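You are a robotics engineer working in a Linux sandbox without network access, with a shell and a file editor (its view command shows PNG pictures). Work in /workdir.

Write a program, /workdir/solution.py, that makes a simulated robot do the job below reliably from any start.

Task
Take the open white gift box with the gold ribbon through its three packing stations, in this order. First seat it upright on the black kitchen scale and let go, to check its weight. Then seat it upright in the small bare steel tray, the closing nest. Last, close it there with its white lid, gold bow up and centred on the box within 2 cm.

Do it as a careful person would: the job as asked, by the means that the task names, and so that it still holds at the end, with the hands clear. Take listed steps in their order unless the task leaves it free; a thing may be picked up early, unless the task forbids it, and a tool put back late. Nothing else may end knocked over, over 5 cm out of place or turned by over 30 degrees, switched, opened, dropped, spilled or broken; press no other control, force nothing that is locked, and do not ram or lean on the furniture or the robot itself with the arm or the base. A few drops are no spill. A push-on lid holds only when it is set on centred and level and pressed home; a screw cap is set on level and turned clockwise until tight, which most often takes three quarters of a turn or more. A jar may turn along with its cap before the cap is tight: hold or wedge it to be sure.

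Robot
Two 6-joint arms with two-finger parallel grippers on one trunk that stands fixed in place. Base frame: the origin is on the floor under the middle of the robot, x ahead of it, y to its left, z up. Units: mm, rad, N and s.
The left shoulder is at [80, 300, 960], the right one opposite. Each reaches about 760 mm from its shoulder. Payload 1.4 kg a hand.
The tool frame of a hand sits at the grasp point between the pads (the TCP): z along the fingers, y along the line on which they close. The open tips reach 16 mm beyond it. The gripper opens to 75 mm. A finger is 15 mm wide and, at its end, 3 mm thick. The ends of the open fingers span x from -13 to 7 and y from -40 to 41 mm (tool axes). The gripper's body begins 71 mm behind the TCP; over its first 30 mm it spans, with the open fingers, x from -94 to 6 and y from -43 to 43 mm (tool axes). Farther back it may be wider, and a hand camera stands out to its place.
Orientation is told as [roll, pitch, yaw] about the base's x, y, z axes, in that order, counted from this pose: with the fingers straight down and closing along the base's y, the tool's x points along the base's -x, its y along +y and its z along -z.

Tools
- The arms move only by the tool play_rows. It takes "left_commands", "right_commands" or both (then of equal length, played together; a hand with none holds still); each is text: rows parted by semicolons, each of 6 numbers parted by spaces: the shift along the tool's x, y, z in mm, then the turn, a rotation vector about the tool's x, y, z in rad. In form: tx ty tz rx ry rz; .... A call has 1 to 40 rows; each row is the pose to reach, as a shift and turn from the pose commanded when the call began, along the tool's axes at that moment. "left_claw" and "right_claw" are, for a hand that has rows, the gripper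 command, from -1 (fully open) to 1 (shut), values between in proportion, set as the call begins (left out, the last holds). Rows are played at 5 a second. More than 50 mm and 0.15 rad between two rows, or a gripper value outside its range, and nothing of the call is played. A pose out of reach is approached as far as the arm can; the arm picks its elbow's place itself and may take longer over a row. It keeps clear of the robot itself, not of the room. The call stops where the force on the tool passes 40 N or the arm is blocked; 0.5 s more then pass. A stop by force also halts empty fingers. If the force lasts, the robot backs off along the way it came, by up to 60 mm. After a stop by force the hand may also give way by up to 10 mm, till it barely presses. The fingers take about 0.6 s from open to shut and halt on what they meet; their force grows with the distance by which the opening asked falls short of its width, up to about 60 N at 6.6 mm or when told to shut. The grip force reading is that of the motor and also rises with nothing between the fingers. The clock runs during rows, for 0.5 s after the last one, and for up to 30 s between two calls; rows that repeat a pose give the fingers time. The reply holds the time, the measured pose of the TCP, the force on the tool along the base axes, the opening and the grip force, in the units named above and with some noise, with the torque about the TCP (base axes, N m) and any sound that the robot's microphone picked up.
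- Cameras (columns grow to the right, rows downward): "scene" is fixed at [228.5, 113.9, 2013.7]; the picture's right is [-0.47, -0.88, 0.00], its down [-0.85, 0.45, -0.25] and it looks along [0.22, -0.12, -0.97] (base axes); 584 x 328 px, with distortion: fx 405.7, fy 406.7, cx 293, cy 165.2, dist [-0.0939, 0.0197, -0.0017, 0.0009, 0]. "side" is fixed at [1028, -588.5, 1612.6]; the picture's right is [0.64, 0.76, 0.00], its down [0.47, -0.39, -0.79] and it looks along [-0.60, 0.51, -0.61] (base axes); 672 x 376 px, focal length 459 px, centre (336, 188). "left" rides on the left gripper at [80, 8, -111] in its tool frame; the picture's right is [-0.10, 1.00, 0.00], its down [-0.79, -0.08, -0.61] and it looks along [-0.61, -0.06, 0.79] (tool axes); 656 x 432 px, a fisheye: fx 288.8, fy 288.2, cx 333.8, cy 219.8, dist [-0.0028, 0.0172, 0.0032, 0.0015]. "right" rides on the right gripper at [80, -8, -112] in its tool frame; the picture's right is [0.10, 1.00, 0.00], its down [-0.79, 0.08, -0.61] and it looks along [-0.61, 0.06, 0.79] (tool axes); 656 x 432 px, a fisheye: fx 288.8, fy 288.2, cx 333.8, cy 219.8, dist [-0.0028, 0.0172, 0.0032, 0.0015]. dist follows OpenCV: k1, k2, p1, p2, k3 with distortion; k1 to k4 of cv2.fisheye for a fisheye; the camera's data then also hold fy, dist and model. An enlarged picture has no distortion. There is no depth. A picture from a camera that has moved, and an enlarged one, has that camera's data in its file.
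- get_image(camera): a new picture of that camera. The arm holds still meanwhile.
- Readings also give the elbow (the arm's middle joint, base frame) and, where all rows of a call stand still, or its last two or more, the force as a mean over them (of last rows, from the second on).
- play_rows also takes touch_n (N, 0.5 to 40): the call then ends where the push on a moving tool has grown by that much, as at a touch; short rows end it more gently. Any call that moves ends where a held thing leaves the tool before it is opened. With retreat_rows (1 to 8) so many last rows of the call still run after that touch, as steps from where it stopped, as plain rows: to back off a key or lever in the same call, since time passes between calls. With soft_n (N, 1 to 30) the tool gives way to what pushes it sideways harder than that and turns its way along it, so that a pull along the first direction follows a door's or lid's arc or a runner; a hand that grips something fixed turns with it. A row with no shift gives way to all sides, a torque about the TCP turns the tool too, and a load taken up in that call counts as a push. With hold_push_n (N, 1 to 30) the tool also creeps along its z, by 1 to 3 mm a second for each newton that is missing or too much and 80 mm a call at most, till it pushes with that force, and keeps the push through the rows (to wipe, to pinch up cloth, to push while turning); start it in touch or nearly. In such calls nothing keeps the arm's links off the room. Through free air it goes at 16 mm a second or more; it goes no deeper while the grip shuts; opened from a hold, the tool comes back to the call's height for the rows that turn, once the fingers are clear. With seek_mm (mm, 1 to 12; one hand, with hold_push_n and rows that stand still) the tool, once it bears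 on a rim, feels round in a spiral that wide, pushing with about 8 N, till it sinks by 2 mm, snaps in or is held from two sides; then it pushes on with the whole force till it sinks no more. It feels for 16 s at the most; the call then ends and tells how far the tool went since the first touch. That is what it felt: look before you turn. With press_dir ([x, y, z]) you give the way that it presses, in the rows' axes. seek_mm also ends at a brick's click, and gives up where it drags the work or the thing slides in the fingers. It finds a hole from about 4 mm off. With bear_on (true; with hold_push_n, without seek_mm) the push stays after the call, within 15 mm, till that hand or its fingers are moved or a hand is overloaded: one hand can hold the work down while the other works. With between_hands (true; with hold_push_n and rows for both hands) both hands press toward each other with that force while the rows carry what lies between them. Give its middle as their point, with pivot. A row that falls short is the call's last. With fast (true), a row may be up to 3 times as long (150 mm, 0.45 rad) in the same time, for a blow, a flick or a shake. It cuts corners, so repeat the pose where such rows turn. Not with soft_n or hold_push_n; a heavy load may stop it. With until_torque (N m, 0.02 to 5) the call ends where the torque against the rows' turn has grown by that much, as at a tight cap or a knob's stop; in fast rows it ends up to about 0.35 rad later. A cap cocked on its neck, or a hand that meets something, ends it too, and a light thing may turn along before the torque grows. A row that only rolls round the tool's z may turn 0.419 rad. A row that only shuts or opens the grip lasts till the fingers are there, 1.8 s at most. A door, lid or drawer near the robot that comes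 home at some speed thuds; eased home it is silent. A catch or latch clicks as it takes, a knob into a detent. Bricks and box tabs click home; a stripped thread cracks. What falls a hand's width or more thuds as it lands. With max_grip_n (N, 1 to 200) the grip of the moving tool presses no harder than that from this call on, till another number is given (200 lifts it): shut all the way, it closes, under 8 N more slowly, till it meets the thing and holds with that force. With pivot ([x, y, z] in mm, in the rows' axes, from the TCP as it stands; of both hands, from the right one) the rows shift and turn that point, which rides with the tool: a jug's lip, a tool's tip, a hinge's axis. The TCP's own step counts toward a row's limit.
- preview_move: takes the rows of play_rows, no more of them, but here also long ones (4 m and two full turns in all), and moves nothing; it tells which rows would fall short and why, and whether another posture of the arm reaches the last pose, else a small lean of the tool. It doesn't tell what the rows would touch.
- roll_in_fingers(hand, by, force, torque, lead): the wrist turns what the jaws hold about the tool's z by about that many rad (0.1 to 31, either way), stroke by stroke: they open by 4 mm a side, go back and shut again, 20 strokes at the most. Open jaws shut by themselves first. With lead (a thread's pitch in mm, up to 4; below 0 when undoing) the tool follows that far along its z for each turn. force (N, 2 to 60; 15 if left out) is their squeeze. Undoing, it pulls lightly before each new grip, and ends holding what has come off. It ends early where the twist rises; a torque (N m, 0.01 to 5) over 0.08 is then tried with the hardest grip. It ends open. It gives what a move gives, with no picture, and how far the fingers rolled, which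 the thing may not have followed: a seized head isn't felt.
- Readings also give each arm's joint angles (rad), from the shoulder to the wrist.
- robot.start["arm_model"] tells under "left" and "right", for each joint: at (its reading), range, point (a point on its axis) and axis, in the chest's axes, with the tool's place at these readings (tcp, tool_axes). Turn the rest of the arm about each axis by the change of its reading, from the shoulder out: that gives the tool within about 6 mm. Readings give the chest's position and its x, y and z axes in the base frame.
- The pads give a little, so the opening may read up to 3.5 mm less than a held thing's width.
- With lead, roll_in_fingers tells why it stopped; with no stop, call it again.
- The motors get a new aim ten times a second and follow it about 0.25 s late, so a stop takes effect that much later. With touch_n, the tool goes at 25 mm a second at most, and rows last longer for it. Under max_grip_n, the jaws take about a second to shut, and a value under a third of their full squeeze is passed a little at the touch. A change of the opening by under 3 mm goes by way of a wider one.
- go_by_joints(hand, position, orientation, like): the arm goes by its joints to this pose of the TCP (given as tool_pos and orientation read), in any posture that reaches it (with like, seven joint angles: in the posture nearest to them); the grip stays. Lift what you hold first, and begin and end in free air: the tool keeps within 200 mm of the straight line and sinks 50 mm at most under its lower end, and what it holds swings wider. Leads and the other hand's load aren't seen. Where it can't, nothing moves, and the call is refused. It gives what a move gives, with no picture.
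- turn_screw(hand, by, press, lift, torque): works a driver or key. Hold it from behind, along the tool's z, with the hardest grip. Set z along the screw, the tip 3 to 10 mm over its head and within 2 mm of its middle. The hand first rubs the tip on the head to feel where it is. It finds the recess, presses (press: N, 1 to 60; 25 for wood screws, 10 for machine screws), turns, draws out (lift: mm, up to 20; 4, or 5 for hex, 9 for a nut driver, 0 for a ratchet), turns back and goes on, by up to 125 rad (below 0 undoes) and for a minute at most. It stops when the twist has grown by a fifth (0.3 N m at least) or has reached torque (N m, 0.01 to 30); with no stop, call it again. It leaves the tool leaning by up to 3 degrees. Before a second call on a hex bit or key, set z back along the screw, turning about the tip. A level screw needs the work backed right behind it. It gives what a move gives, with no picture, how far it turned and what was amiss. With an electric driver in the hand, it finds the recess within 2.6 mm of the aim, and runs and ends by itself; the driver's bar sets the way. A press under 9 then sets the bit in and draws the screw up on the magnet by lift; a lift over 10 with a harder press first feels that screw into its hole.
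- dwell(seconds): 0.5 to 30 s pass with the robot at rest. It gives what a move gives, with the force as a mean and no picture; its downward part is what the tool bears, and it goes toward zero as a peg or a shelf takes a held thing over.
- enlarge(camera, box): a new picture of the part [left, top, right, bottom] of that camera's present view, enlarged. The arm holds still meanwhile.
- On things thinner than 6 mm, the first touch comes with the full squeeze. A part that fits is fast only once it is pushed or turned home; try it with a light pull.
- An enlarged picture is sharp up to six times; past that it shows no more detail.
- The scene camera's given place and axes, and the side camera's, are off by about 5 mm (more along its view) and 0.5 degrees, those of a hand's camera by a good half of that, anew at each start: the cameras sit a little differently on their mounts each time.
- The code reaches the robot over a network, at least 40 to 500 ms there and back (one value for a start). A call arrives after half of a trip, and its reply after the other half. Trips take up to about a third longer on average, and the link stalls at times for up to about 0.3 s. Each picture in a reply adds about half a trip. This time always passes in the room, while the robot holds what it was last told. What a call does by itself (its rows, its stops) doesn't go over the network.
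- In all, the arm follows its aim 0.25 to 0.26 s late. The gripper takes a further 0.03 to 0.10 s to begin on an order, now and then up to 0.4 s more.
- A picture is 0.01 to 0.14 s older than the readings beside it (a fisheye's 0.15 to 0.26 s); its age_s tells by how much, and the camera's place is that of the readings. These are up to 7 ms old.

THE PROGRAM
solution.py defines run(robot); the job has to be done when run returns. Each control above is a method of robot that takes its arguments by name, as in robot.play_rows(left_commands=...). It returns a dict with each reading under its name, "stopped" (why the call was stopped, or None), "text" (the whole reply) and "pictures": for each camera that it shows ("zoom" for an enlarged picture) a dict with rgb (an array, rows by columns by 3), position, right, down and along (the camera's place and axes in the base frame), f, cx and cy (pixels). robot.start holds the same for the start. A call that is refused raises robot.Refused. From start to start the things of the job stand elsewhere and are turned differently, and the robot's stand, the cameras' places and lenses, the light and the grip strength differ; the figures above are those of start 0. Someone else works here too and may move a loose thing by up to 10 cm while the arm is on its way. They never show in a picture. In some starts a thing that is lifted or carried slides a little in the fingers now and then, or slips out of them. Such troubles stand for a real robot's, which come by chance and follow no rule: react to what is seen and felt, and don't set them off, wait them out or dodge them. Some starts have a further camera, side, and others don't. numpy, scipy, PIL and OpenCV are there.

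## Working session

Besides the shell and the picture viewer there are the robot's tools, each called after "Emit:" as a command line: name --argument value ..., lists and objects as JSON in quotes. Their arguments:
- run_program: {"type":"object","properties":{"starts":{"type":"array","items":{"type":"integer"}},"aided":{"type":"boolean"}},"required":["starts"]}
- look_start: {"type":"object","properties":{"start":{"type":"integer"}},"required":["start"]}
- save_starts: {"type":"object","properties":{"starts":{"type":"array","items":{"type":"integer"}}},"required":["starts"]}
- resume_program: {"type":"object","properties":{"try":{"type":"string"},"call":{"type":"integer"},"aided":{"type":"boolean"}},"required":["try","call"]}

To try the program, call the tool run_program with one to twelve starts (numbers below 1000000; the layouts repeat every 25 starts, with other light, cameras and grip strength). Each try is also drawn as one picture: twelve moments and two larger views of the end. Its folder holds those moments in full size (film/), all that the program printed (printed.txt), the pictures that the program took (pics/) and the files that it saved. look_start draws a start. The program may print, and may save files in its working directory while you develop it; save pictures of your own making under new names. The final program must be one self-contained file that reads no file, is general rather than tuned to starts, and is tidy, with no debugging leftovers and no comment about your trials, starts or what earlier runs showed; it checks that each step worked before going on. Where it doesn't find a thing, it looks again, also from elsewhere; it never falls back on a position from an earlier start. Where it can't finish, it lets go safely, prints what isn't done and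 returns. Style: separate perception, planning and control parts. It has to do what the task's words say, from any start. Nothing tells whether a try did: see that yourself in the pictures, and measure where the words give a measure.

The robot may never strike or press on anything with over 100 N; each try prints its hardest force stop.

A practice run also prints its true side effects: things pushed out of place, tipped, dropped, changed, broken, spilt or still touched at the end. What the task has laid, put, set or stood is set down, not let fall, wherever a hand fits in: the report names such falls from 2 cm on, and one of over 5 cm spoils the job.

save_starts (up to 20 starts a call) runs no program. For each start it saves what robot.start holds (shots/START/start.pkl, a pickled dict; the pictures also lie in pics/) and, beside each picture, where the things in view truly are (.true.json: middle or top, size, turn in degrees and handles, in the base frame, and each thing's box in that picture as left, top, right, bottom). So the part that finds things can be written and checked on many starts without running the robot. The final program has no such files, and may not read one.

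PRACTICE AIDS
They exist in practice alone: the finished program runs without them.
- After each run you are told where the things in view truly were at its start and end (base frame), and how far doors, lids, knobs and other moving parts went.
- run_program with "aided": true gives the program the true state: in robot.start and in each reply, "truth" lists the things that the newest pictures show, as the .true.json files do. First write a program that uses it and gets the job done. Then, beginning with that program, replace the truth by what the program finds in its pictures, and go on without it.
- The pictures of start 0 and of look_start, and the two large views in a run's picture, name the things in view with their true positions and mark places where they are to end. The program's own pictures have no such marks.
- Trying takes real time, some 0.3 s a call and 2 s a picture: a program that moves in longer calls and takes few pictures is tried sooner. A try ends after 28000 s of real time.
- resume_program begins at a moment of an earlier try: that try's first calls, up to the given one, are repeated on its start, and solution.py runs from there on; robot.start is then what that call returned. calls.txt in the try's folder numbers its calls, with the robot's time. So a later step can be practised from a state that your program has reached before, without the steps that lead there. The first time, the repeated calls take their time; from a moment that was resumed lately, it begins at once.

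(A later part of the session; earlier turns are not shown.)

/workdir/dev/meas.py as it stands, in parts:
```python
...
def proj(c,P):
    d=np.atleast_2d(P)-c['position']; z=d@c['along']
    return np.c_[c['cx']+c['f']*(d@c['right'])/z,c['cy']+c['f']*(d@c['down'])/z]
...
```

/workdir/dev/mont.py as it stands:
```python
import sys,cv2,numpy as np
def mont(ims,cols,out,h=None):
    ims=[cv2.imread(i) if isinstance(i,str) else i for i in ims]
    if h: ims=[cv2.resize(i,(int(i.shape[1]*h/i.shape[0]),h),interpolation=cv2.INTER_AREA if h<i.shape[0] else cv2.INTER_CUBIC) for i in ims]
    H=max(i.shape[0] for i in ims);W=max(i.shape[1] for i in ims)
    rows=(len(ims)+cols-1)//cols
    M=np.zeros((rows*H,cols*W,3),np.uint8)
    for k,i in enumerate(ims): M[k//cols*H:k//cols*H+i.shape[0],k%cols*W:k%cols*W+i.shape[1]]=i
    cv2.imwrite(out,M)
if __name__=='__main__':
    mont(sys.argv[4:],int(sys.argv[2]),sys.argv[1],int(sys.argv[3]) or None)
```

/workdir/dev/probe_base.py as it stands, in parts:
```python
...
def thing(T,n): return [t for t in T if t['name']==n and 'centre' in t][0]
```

View /workdir/v/m.png

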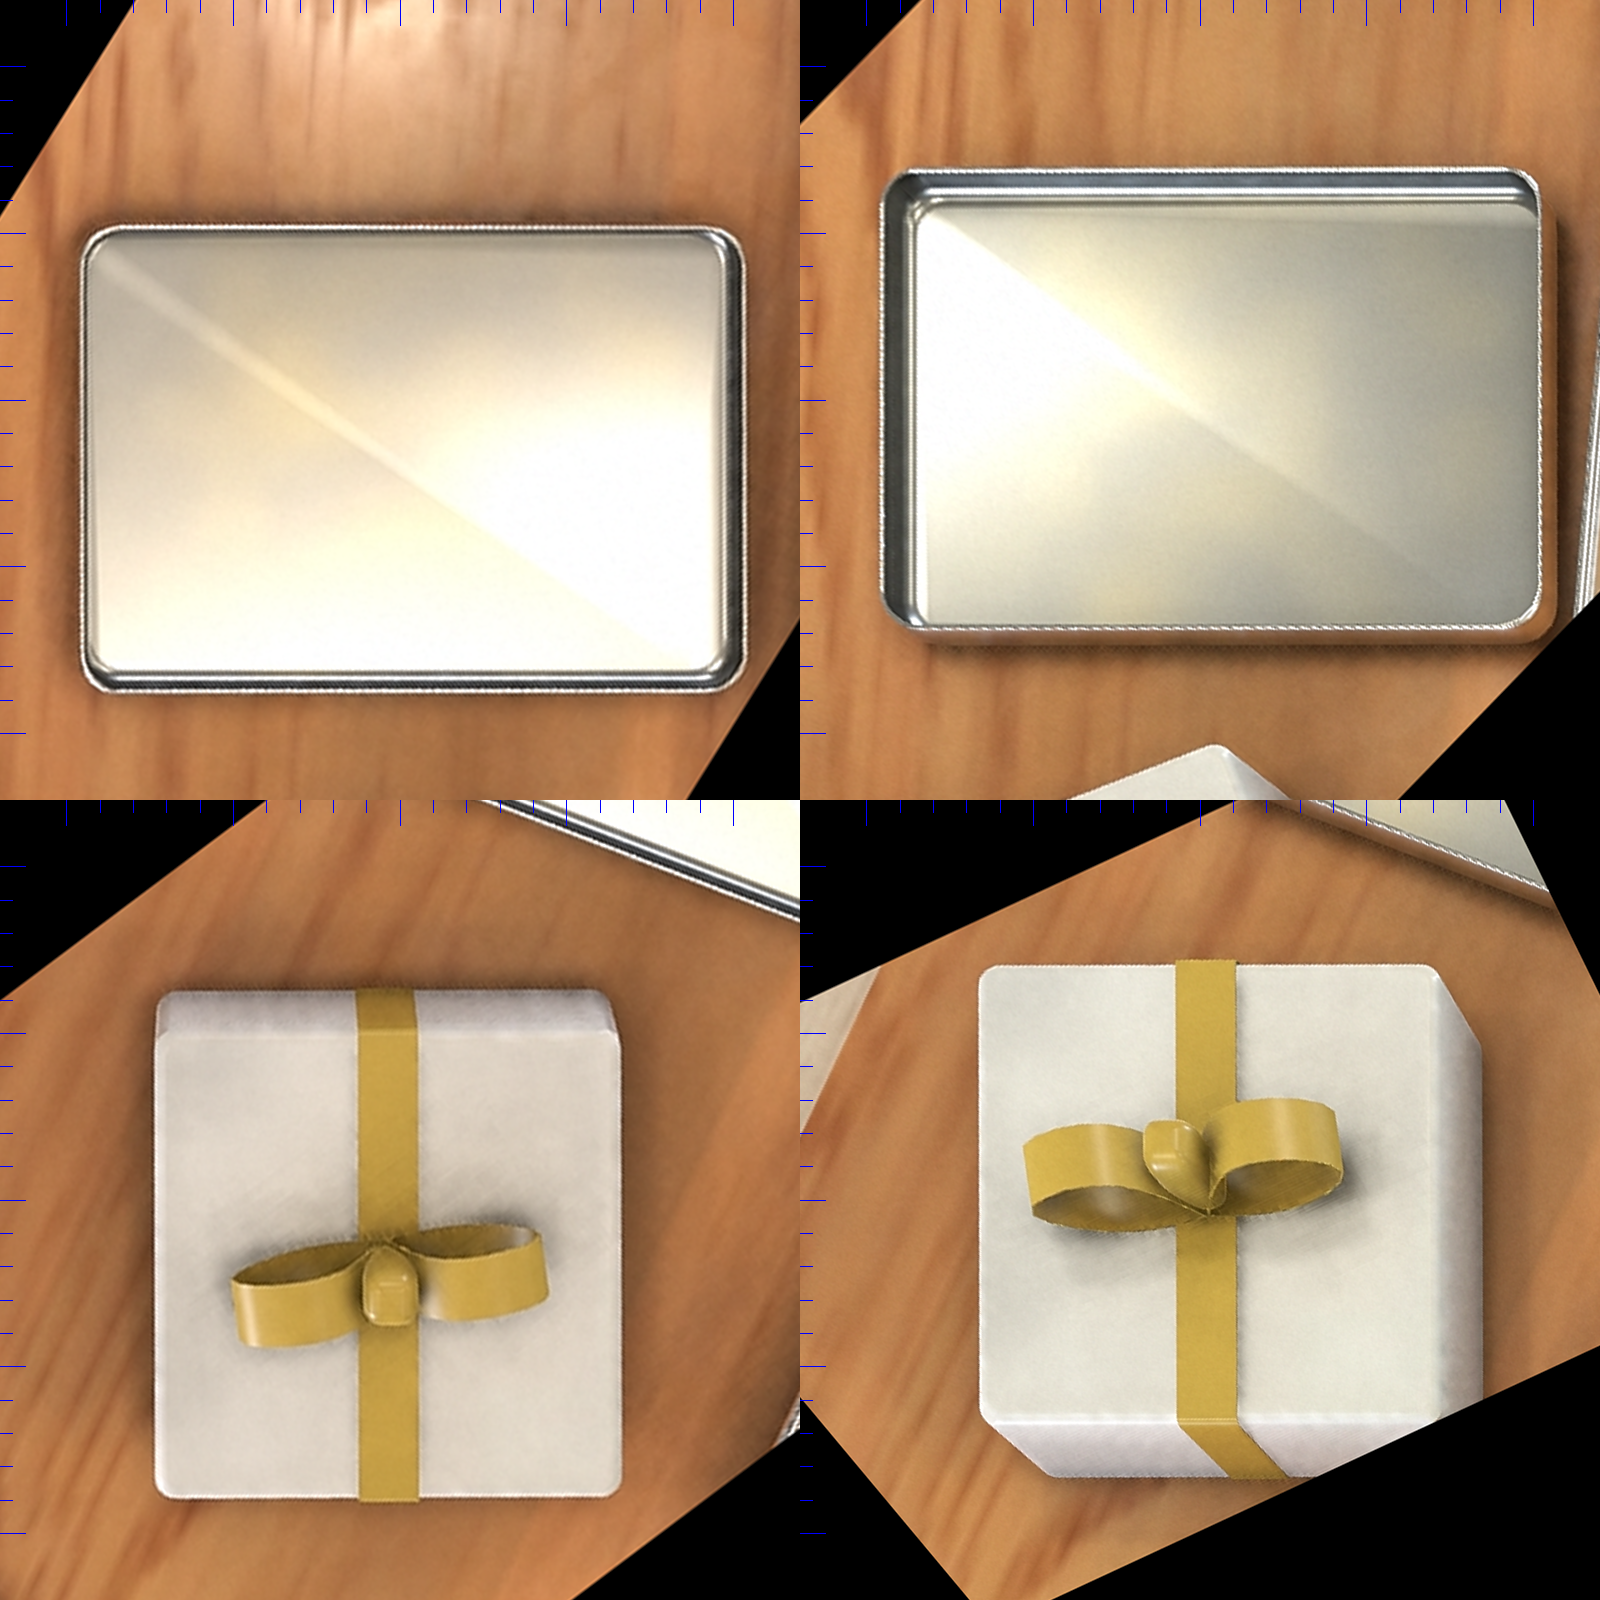

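```bash
cd /workdir; mkdir -p src; cat > src/a_head.py <<'E'
"""Pack a gift box: weigh it on the scale, seat it in the steel tray, close it with its lid.

Parts: geometry, perception (models of the things fitted to picture edges), planning (grasps
and look-outs that the arms reach), control (closed-loop arm moves) and the job itself.
Units are mm, rad and N; a pose is a 4 x 4 matrix in the base frame.
"""
from collections import namedtuple

import cv2
import numpy as np
from scipy.spatial.transform import Rotation

DEG = np.pi / 180
UP = np.array([0.0, 0.0, 1.0])

# The bench and the things on it. A thing's origin is the middle of its foot.
BENCH_Z = 910.0
BENCH_AREA = ((330.0, 800.0), (-680.0, 680.0))
BOX_HALF, BOX_FOOT_HALF, BOX_HEIGHT, BOX_WALL = 65.0, 64.5, 97.0, 2.0
LID_HALF, LID_SKIRT, LID_CORNER, RIBBON_HALF = 69.3, 27.0, 6.0, 9.0
BOW_TURN, BOW_TOP = 7 * DEG, 52.0
TRAY_HALF, TRAY_RIM, TRAY_FLOOR = (100.0, 70.0), 10.5, 2.0
SCALE_HALF, SCALE_TOP, PAN_AHEAD = (110.0, 85.0), 18.0, 18.0


# ================================================================ geometry

def pose(rotation=np.eye(3), position=(0, 0, 0)):
    result = np.eye(4)
    result[:3, :3], result[:3, 3] = rotation, position
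    return result


def turn(vector):
    return Rotation.from_rotvec(vector).as_matrix()


def turn_vector(rotation):
    return Rotation.from_matrix(rotation).as_rotvec()


def inverse(frame):
    return pose(frame[:3, :3].T, -frame[:3, :3].T @ frame[:3, 3])


def carry_points(frame, points):
    return np.asarray(points, float) @ frame[:3, :3].T + frame[:3, 3]


def upright(x, y, z, yaw):
    return pose(turn(UP * yaw), (x, y, z))


def shifted(frame, shift):
    return pose(frame[:3, :3], frame[:3, 3] + shift)


def nudged(frame, step):
    """The frame shifted by step[:3] and turned about its own origin by step[3:] (base axes)."""
    return pose(turn(step[3:]) @ frame[:3, :3], frame[:3, 3] + step[:3])


def difference(goal, frame):
    """The step that nudges frame to goal."""
    return np.r_[goal[:3, 3] - frame[:3, 3], turn_vector(goal[:3, :3] @ frame[:3, :3].T)]


def yaw_of(frame):
    return np.arctan2(frame[1, 0], frame[0, 0])


def tilt_of(frame):
    return np.arccos(np.clip(frame[2, 2], -1, 1))


def wrap(angle, period=2 * np.pi):
    return (angle + period / 2) % period - period / 2


def unit(vectors):
    return vectors / np.maximum(np.linalg.norm(vectors, axis=-1, keepdims=True), 1e-9)

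E
cat > src/b_percept.py <<'E'

# ================================================================ perception: pictures

def camera_pose(picture):
    axes = np.column_stack([picture['right'], picture['down'], picture['along']])
    return pose(Rotation.from_matrix(axes).as_matrix(), picture['position'])


class Body:
    """A camera or a thing whose pose is estimated; doubt is the spread of the guess per axis."""

    def __init__(self, guess, shift=0.0, turning=0.0, edges=None):
        self.edges = edges
        self.expect(guess, shift, turning)

    def expect(self, guess, shift=0.0, turning=0.0):
        self.pose, self.guess = guess.copy(), guess.copy()
        self.doubt = np.r_[np.broadcast_to(shift, 3), np.broadcast_to(turning, 3)].astype(float)
        self.spread = self.doubt.copy()

    def fix(self):
        self.expect(self.pose)


class View:
    """A picture with its lens; camera is the Body that says where it was taken from."""

    def __init__(self, picture, camera):
        self.camera = camera
        self.rgb = cv2.GaussianBlur(np.asarray(picture['rgb'], np.float32), (0, 0), 0.7)
        self.size = np.array(self.rgb.shape[1::-1])
        self.focal = np.array([picture['f'], picture.get('fy', picture['f'])])
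        self.centre = np.array([picture['cx'], picture['cy']]) - 0.5
        self.model, self.dist = picture.get('model'), picture.get('dist')

    def project(self, points):
        """Pixels of base-frame points; far outside the picture for points it cannot see."""
        local = carry_points(inverse(self.camera.pose), points)
        aside = np.maximum(np.hypot(local[..., 0], local[..., 1]), 1e-9)
        angle = np.arctan2(aside, local[..., 2])
        if self.model == 'fisheye':
            radius = angle * (1 + sum(k * angle ** (2 * i + 2) for i, k in enumerate(self.dist)))
            flat = local[..., :2] * (radius / aside)[..., None]
            seen = angle < 64 * DEG
        else:
            flat = local[..., :2] / np.maximum(local[..., 2:], 1e-3)
            seen = angle < (58 if self.model == 'radial' else 80) * DEG
            if self.model == 'radial':
                k1, k2, p1, p2, k3 = self.dist
                x, y = flat[..., 0], flat[..., 1]
                r2 = x * x + y * y
                gain = 1 + r2 * (k1 + r2 * (k2 + r2 * k3))
                flat = np.stack([x * gain + 2 * p1 * x * y + p2 * (r2 + 2 * x * x),
                                 y * gain + p1 * (r2 + 2 * y * y) + 2 * p2 * x * y], axis=-1)
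        return np.where(seen[..., None], flat * self.focal + self.centre, -1e4)

    def shows(self, pixels, margin=2):
        return np.all((pixels >= margin) & (pixels <= self.size - 1 - margin), axis=-1)

    def sample(self, pixels):
        """Colours at a two-dimensional array of pixels."""
        return cv2.remap(self.rgb, pixels.astype(np.float32), None, cv2.INTER_LINEAR,
                         borderMode=cv2.BORDER_REPLICATE)


def ramp(value, zero, one):
    return np.clip((value - zero) / (one - zero), 0, 1)


def warmth(rgb):
    """About 0 for white, grey and black, 0.9 for the wood and more for gold."""
    return np.log((rgb[..., 0] + 12) / (rgb[..., 2] + 12))


def goldness(rgb):
    red, green, blue = np.moveaxis(rgb + 12, -1, 0)
    return ramp(np.log(green / blue) - 1.3 * np.log(red / green), 0.2, 0.45)


# ================================================================ perception: shapes

# A straight edge in its thing's frame; inside is a point on the side that has the named look.
Edge = namedtuple('Edge', 'start end inside look')
SIDES = [np.array(d, float) for d in ((1, 0, 0), (0, 1, 0), (-1, 0, 0), (0, -1, 0))]


def side_edge(out, distance, half_length, height, inside, look):
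    middle, along = out * distance + UP * height, np.cross(UP, out) * half_length
    return Edge(middle - along, middle + along, np.asarray(inside, float), look)


def box_edges(eye):
    """The box's outline and the inner edge of its near rim, as seen from eye."""
    middle = UP * BOX_HEIGHT / 2
    facing = [eye @ out > BOX_HALF for out in SIDES]
    edges = []
    for k, out in enumerate(SIDES):
        reach = BOX_HALF - 4
        if facing[k]:
            edges.append(side_edge(out, BOX_FOOT_HALF, reach, 0, middle, 'white'))
        if eye[2] < BOX_HEIGHT:
            if facing[k]:
                edges.append(side_edge(out, BOX_HALF, reach, BOX_HEIGHT, middle, 'white'))
        elif facing[k]:
            edges.append(side_edge(out, BOX_HALF - BOX_WALL, reach, BOX_HEIGHT,
                                   out * 2 * BOX_HALF + UP * BOX_HEIGHT, 'rim'))
        else:
            edges.append(side_edge(out, BOX_HALF, reach, BOX_HEIGHT, middle, 'white'))
        if facing[k] != facing[(k + 1) % 4]:
            corner = out + SIDES[(k + 1) % 4]
            edges.append(Edge(corner * BOX_FOOT_HALF + UP * 4,
                              corner * BOX_HALF + UP * (BOX_HEIGHT - 4), middle, 'white'))
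    return edges


def lid_edges(eye):
    """The lid's outline and the borders of the flat ribbon, which runs along its y."""
    middle = UP * LID_SKIRT / 2
    facing = [eye @ out > LID_HALF for out in SIDES]
    edges = []
    for k, out in enumerate(SIDES):
        reach = LID_HALF - LID_CORNER - 1
        if facing[k]:
            edges.append(side_edge(out, LID_HALF, reach, 0, middle, 'white'))
        if facing[k] == (eye[2] < LID_SKIRT):
            edges.append(side_edge(out, LID_HALF - 0.3, reach, LID_SKIRT - 0.3, middle, 'white'))
        if facing[k] != facing[(k + 1) % 4]:
            hub = (out + SIDES[(k + 1) % 4]) * (LID_HALF - LID_CORNER)
            across = unit(np.cross(UP, eye - hub))
            foot = hub + across * LID_CORNER * np.sign(across @ hub)
            edges.append(Edge(foot + UP * 2, foot + UP * (LID_SKIRT - 3), middle, 'white'))
    for y in (-1, 1):
        for x in (-RIBBON_HALF, RIBBON_HALF):
            top = LID_SKIRT + 0.5
            if eye[2] > top + 10:
                edges.append(Edge(np.array([x, y * 28, top]), np.array([x, y * 66, top]),
                                  np.array([0, y * 47, top]), 'gold'))
            if eye[1] * y > LID_HALF + 20:
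                face = y * (LID_HALF + 0.5)
                edges.append(Edge(np.array([x, face, 2]), np.array([x, face, LID_SKIRT - 3]),
                                  np.array([0, face, LID_SKIRT / 2]), 'gold'))
    return edges


def slab_edges(half, height, corner, look):
    return [side_edge(out, half[k % 2], half[1 - k % 2] - corner, height, UP * height, look)
            for k, out in enumerate(SIDES)]


def tray_edges(eye):
    return slab_edges(TRAY_HALF, TRAY_RIM, 12, 'steel')


def scale_edges(eye):
    return slab_edges(SCALE_HALF, SCALE_TOP - 1, 18, 'dark')


# ================================================================ perception: fitting edges

Match = namedtuple('Match', 'view thing points pixels normals weights')


def edge_strength(profiles, look):
    """How much each place on colour profiles (inside first) looks like an edge of that kind."""
    def at(step):
        return profiles[:, 3 + step:profiles.shape[1] - 3 + step]

    def fall(measure):
        return measure(at(-1)) - measure(at(1))

    inner, outer = at(-3), at(3)
    blue_fall = fall(lambda rgb: rgb[..., 2])
    pale = ramp(warmth(inner), 0.55, 0.35) * ramp(inner[..., 1], 50, 80)
    unhidden = ramp(outer[..., 0] / (inner[..., 0] + 1), 0.33, 0.45)
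    if look == 'white':
        return np.maximum(blue_fall, -0.5 * blue_fall * ramp(warmth(outer), 0.45, 0.3)) \
            * pale * unhidden
    if look == 'rim':
        return np.maximum(blue_fall, 0) * pale * ramp(outer[..., 0] / (inner[..., 0] + 1), 0.2, 0.3)
    if look == 'gold':
        return np.maximum(-blue_fall, 0) * goldness(inner) * ramp(warmth(outer), 0.55, 0.35)
    if look == 'dark':
        return np.maximum(-fall(lambda rgb: rgb[..., 0]), 0) * ramp(warmth(inner), 0.6, 0.4)
    return np.maximum(-fall(lambda rgb: rgb[..., 0] - rgb[..., 2]), 0) \
        * ramp(warmth(outer) - warmth(inner), 0.05, 0.25)


def best_line(strength, reach):
    """Offsets along the straight line that gathers most edge strength, sample by sample."""
    count, width = strength.shape
    share = np.linspace(-0.5, 0.5, count)
    slants = np.arange(-reach, reach + 1)[:, None] * min(1.0, count / 12)
    lines = np.arange(width)[None, :, None] + (slants * share)[:, None, :]
    padded = np.pad(np.sqrt(strength), ((0, 0), (reach, reach)))
    score = padded[np.arange(count), np.rint(lines).astype(int) + reach].sum(axis=2)
    score *= 1 - 0.3 * ((np.arange(width) - reach) / reach) ** 2
    score *= 1 - 0.2 * (slants / reach) ** 2
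    return lines[np.unravel_index(score.argmax(), score.shape)]


def match_edge(view, thing, edge, reach_mm, hidden):
    """Where the picture shows the edge, within reach_mm of where it is expected."""
    count = int(np.clip(np.linalg.norm(edge.end - edge.start) / 4, 6, 32))
    points = edge.start + np.linspace(0, 1, count)[:, None] * (edge.end - edge.start)
    placed = carry_points(thing.pose, points)
    pixels = view.project(placed)
    tangents = unit(view.project(placed + unit(placed[-1] - placed[0])) - pixels)
    normals = tangents[:, ::-1] * (1, -1)
    inward = unit(carry_points(thing.pose, edge.inside) - placed)
    normals *= -np.sign(np.sum((view.project(placed + inward) - pixels) * normals))
    usable = view.shows(pixels, 4)
    if hidden is not None:
        usable &= ~hidden(view, thing, placed)
    if usable.sum() < 4 or np.ptp(pixels[usable], axis=0).max() < 6:
        return None
    scale = view.focal[0] / np.linalg.norm(placed - view.camera.pose[:3, 3], axis=1).mean()
    reach = int(np.clip(np.ceil(reach_mm * scale), 3, 70))
    lanes = pixels[:, None] + np.arange(-reach - 3, reach + 4)[:, None] * normals[:, None]
    profiles = np.mean([view.sample(lanes + k * tangents[:, None]) for k in (-2, -1, 0, 1, 2)], 0)
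    strength = edge_strength(profiles, edge.look) * view.shows(lanes[:, 3:-3]) * usable[:, None]
    line = best_line(strength, reach)
    rows = np.arange(count)
    peak = np.argmax(strength * (np.abs(np.arange(2 * reach + 1) - line[:, None]) < 1.8), axis=1)
    peak = np.clip(peak, 1, 2 * reach - 1)
    before, top, after = (strength[rows, peak + k] for k in (-1, 0, 1))
    found = (top > 7) & (top >= before) & (top >= after) & (np.abs(peak - line) < 1.8)
    offset = peak - reach + 0.5 * (after - before) / np.maximum(2 * top - before - after, 1e-3)
    noise = np.hypot(0.5, 0.25 * scale)
    weights = found * ramp(top, 0, 25) * (found.sum() >= 4) / (noise ** 2 * 4)
    seen = pixels + (offset * found)[:, None] * normals
    return Match(view, thing, points[usable], seen[usable], normals[usable], weights[usable])


def match_thing(view, thing, reach_mm, hidden=None):
    eye = carry_points(inverse(thing.pose), view.camera.pose[:3, 3])
    matches = (match_edge(view, thing, edge, reach_mm, hidden) for edge in thing.edges(eye))
    return [match for match in matches if match is not None]


def misfit(match):
    """Pixel errors of a match, their change per mm that a point moves, and the points."""
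    placed = carry_points(match.thing.pose, match.points)
    pixels = match.view.project(placed + np.vstack([np.zeros(3), 0.1 * np.eye(3)])[:, None])
    across = np.sum((pixels - match.pixels) * match.normals, axis=2)
    return across[0], (across[1:] - across[0]).T / 0.1, placed


def adjust(matches, tolerance_mm):
    """One robust least-squares step on all the doubtful cameras and things of the matches."""
    bodies = list({id(b): b for m in matches for b in (m.view.camera, m.thing)
                   if b.doubt.any()}.values())
    if not bodies:
        return
    doubt = np.maximum(np.concatenate([b.doubt for b in bodies]), 1e-7)
    normal = np.diag(doubt ** -2.0)
    pull = np.concatenate([difference(b.guess, b.pose) for b in bodies]) / doubt ** 2
    for match in matches:
        error, slope, placed = misfit(match)
        limit = np.maximum(tolerance_mm * np.linalg.norm(slope, axis=1), 0.7)
        weights = match.weights / (1 + (error / limit) ** 2) ** 2
        jacobian = np.zeros((len(error), len(doubt)))
        for k, body in enumerate(bodies):
            sign = (body is match.thing) - (body is match.view.camera)
            jacobian[:, 6 * k:6 * k + 6] = sign * np.c_[
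                slope, np.cross(placed - body.pose[:3, 3], slope)]
        normal += jacobian.T @ (jacobian * weights[:, None])
        pull -= jacobian.T @ (weights * error)
    covariance = np.linalg.inv(normal * np.outer(doubt, doubt)) * np.outer(doubt, doubt)
    steps, spreads = (covariance @ pull).reshape(-1, 6), np.sqrt(np.diag(covariance)).reshape(-1, 6)
    for body, step, spread in zip(bodies, steps, spreads):
        body.pose, body.spread = nudged(body.pose, step), spread


def fit(pairs, reach_mm, hidden=None):
    """Fit (view, thing) pairs, coarse to fine. Gives each pair's share of confirmed outline."""
    reaches = [reach_mm]
    while reaches[-1] > 2:
        reaches.append(max(reaches[-1] * 0.55, 2))
    for reach in reaches + [2]:
        groups = [match_thing(view, thing, reach, hidden) for view, thing in pairs]
        for tolerance in (1.0, 0.6, 0.35):
            adjust([match for group in groups for match in group], tolerance * reach)
    return [support(group) for group in groups]


def support(matches):
    confirmed = total = 0
    for match in matches:
        error, slope, _ = misfit(match)
        near = np.abs(error) < np.maximum(1.2 * np.linalg.norm(slope, axis=1), 1.0)
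        confirmed, total = confirmed + np.sum(near & (match.weights > 0)), total + len(error)
    return confirmed / max(total, 40)

E
cat > dev/lib.py <<'E'
import json,pickle,glob,os,sys,time
for f in sorted(glob.glob('/workdir/src/[a-y]_*.py')): exec(compile(open(f).read(),f,'exec'))
from mont import mont
np.set_printoptions(precision=2,suppress=True,linewidth=170)
def load(p):
    c={k:(np.array(v) if isinstance(v,list) else v) for k,v in json.load(open(p+'.json')).items()}
    c['rgb']=cv2.imread(p+'.png')[...,::-1]; return c
def draw(view,things,k=2,reach=2,hidden=None):
    im=cv2.resize(np.ascontiguousarray(view.rgb[...,::-1]).astype(np.uint8),None,fx=k,fy=k,interpolation=cv2.INTER_CUBIC)
    for t in things:
        for m in match_thing(view,t,reach,hidden):
            e,s,P=misfit(m); px=view.project(P)
            for a,b,w,ee,ss in zip(px,m.pixels,m.weights,e,s):
                c=(0,0,255) if w==0 else ((0,255,0) if abs(ee)<max(1,1.2*np.linalg.norm(ss)) else (255,0,255))
                cv2.circle(im,tuple(np.rint(((a+.5)*k-.5)*16).astype(int).tolist()),20,c,-1,cv2.LINE_AA,4)
    return im
def desc(T): return f"{T[:3,3].round(1)} yaw {yaw_of(T)/DEG:.1f} lean {(np.array([-T[1,2],T[0,2]])/DEG).round(1)}"
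E
cat > dev/t1.py <<'E'
from lib import *
p='runs/005_start0/pics/'
sc=Body(camera_pose(load(p+'000_scene')),8,0.7*DEG); sd=Body(camera_pose(load(p+'000_side')),8,0.7*DEG)
S=((.5,.5,0),(0,0,.5*DEG))
box=Body(upright(603,342,910,44*DEG),*S,box_edges); lid=Body(upright(489,-341,910,25*DEG),*S,lid_edges); tray=Body(upright(497,-137,910,4*DEG),*S,tray_edges); scale=Body(upright(510,150,910,0),*S,scale_edges)
V=[View(load(p+f'00{i}_zoom'),sc if i<4 else sd) for i in range(1,7)]
V+=[View(load('runs/004_start0/pics/003_zoom'),sc),View(load('runs/004_start0/pics/007_zoom'),sd)]
pairs=list(zip(V,[box,lid,tray]*2+[scale]*2))
t=time.time();print(fit(pairs,25),time.time()-t)
for b in (box,lid,tray,scale): print(desc(b.pose))
for c in (sc,sd): d=difference(c.pose,c.guess); print(d[:3],d[3:]/DEG)
for v,t in pairs:
    out=[]
    for m in match_thing(v,t,2):
        e,s,P=misfit(m); w=m.weights>0
        if w.sum(): out.append(f"{m.points.mean(0).round(0).astype(int)}:{-np.median((e/np.linalg.norm(s,axis=1))[w]):.2f}({w.sum()})")
    print(t.edges.__name__,*out)
ims=[draw(v,[t],1.5) for v,t in pairs]
for n in ('011','013','015','018','021'):
    pic=load(p+n+'_right'); cam=Body(camera_pose(pic),15,4*DEG); v=View(pic,cam)
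    for b in (box,lid,tray,scale): b.fix()
    s=fit([(v,lid),(v,tray)],25); 
    E=inverse(cam.guess)@cam.pose
    tool=np.array([[.1,1,0],[-.79,.08,-.61],[-.61,.06,.79]]).T; M=pose(Rotation.from_matrix(tool).as_matrix(),[80,-8,-112])
    d=difference(cam.pose@inverse(M),cam.guess@inverse(M)); Rt=(cam.guess@inverse(M))[:3,:3]
    print(n,np.round(s,2),'tcp err base',d[:3],d[3:]/DEG,'tool',Rt.T@d[:3],Rt.T@d[3:]/DEG,cam.spread[:3],cam.spread[3:]/DEG)
    if n in('011','018','021'): ims.append(draw(v,[lid,tray],1.4))
mont([ims[i] for i in (0,3,1,4,2,6,8,9,10)],3,'v/m.png',440)
E
python3 dev/t1.py
```

```text
[np.float64(0.9598214285714286), np.float64(0.9456521739130435), np.float64(1.0), np.float64(0.9330357142857143), np.float64(0.9401197604790419), np.float64(1.0), np.float64(0.875), np.float64(0.75)] 0.5867033004760742
[602.5 340.7 910. ] yaw 43.6 lean [0. 0.]
[ 489.  -339.6  910. ] yaw 25.5 lean [0. 0.]
[ 497.2 -136.7  910. ] yaw 4.1 lean [ 0. -0.]
[510.3 149.6 910. ] yaw 0.0 lean [-0.  0.]
[-5.83  3.9  -4.15] [ 0.61 -0.09  0.24]
[ 2.05 -3.67 -3.98] [0.34 0.22 0.19]
box_edges [65  0 97]:0.17(30) [65 65 48]:0.01(22) [ 0 64  0]:0.28(22) [ 0 63 97]:-0.12(30) [-64   0   0]:-0.05(29) [-63   0  97]:-0.50(30) [-65 -65  48]:0.15(22) [  0 -65  97]:0.39(30)
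lid_edges [69  0 27]:0.47(31) [69 65 13]:0.13(6) [ 0 69  0]:0.06(26) [-69  64  13]:0.12(6) [-69   0  27]:0.66(31) [  0 -69  27]:0.80(26) [ -9 -47  28]:0.05(9) [  9 -47  28]:-0.17(9) [-9 47 28]:-0.17(9) [-9 70 13]:-0.24(6) [ 9 47 28]:0.01(9) [ 9 70 13]:-0.03(6)
tray_edges [100   0  10]:-0.93(29) [ 0 70 10]:0.06(32) [-100    0   10]:-0.26(29) [  0 -70  10]:-0.71(32)
box_edges [65  0 97]:0.19(30) [ 0 65 97]:0.23(30) [-65  65  48]:0.04(22) [-64   0   0]:0.00(28) [-63   0  97]:-0.29(30) [  0 -64   0]:-0.44(17) [  0 -63  97]:-0.75(30) [ 65 -65  48]:0.04(22)
lid_edges [69 10  0]:0.87(26) [68 66 13]:0.51(6) [ 0 69 27]:0.49(27) [-69   0  27]:0.15(31) [-67 -68  13]:-0.14(6) [-25 -69   0]:0.55(15) [ -9 -47  28]:0.35(9) [ -9 -70  13]:-0.17(6) [  9 -47  28]:-0.04(9) [  9 -70  13]:0.23(6) [-9 47 28]:0.44(9) [ 9 47 28]:-0.13(8)
tray_edges [100   0  10]:-0.10(29) [ 0 70 10]:-0.11(32) [-100    0   10]:-0.22(29) [  0 -70  10]:0.05(32)
scale_edges [110   0  17]:-0.99(32) [ 0 85 17]:-1.17(31) [-110    0   17]:-0.29(32) [  0 -85  17]:-0.28(32)
scale_edges [110   0  17]:-0.07(32) [ 0 85 17]:-0.14(32) [-110    0   17]:-0.08(32) [  0 -85  17]:-1.42(15)
011 [0.91 0.98] tcp err base [ 3.9  -1.37 -2.29] [-1.07 -1.05  2.06] tool [-0.48 -2.89  3.71] [-0.46 -0.49 -2.45] [0.68 0.49 0.63] [0.07 0.15 0.12]
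013 [0.89 0.95] tcp err base [ 3.33 -1.44 -1.21] [-1.24 -1.07  1.87] tool [-0.81 -2.7   2.58] [-0.24 -0.46 -2.43] [0.53 0.35 0.42] [0.06 0.13 0.1 ]
015 [0.86 1.  ] tcp err base [-0.18 -4.38 -2.64] [-1.53  0.83  2.37] tool [ 0.93 -4.19  2.8 ] [-0.43  0.26 -2.89] [0.37 0.58 0.67] [0.07 0.14 0.11]
018 [0.83 1.  ] tcp err base [ 0.37 -1.87 -2.03] [-1.54  0.91  2.31] tool [ 0.74 -1.64  2.13] [-0.41  0.34 -2.87] [0.44 0.5  0.63] [0.07 0.17 0.12]
021 [0.88 0.74] tcp err base [ 5.84 -0.86 -1.55] [-1.28 -0.4   2.43] tool [-2.32 -3.26  4.62] [-0.81  0.17 -2.65] [0.38 0.31 0.29] [0.06 0.11 0.11]
```

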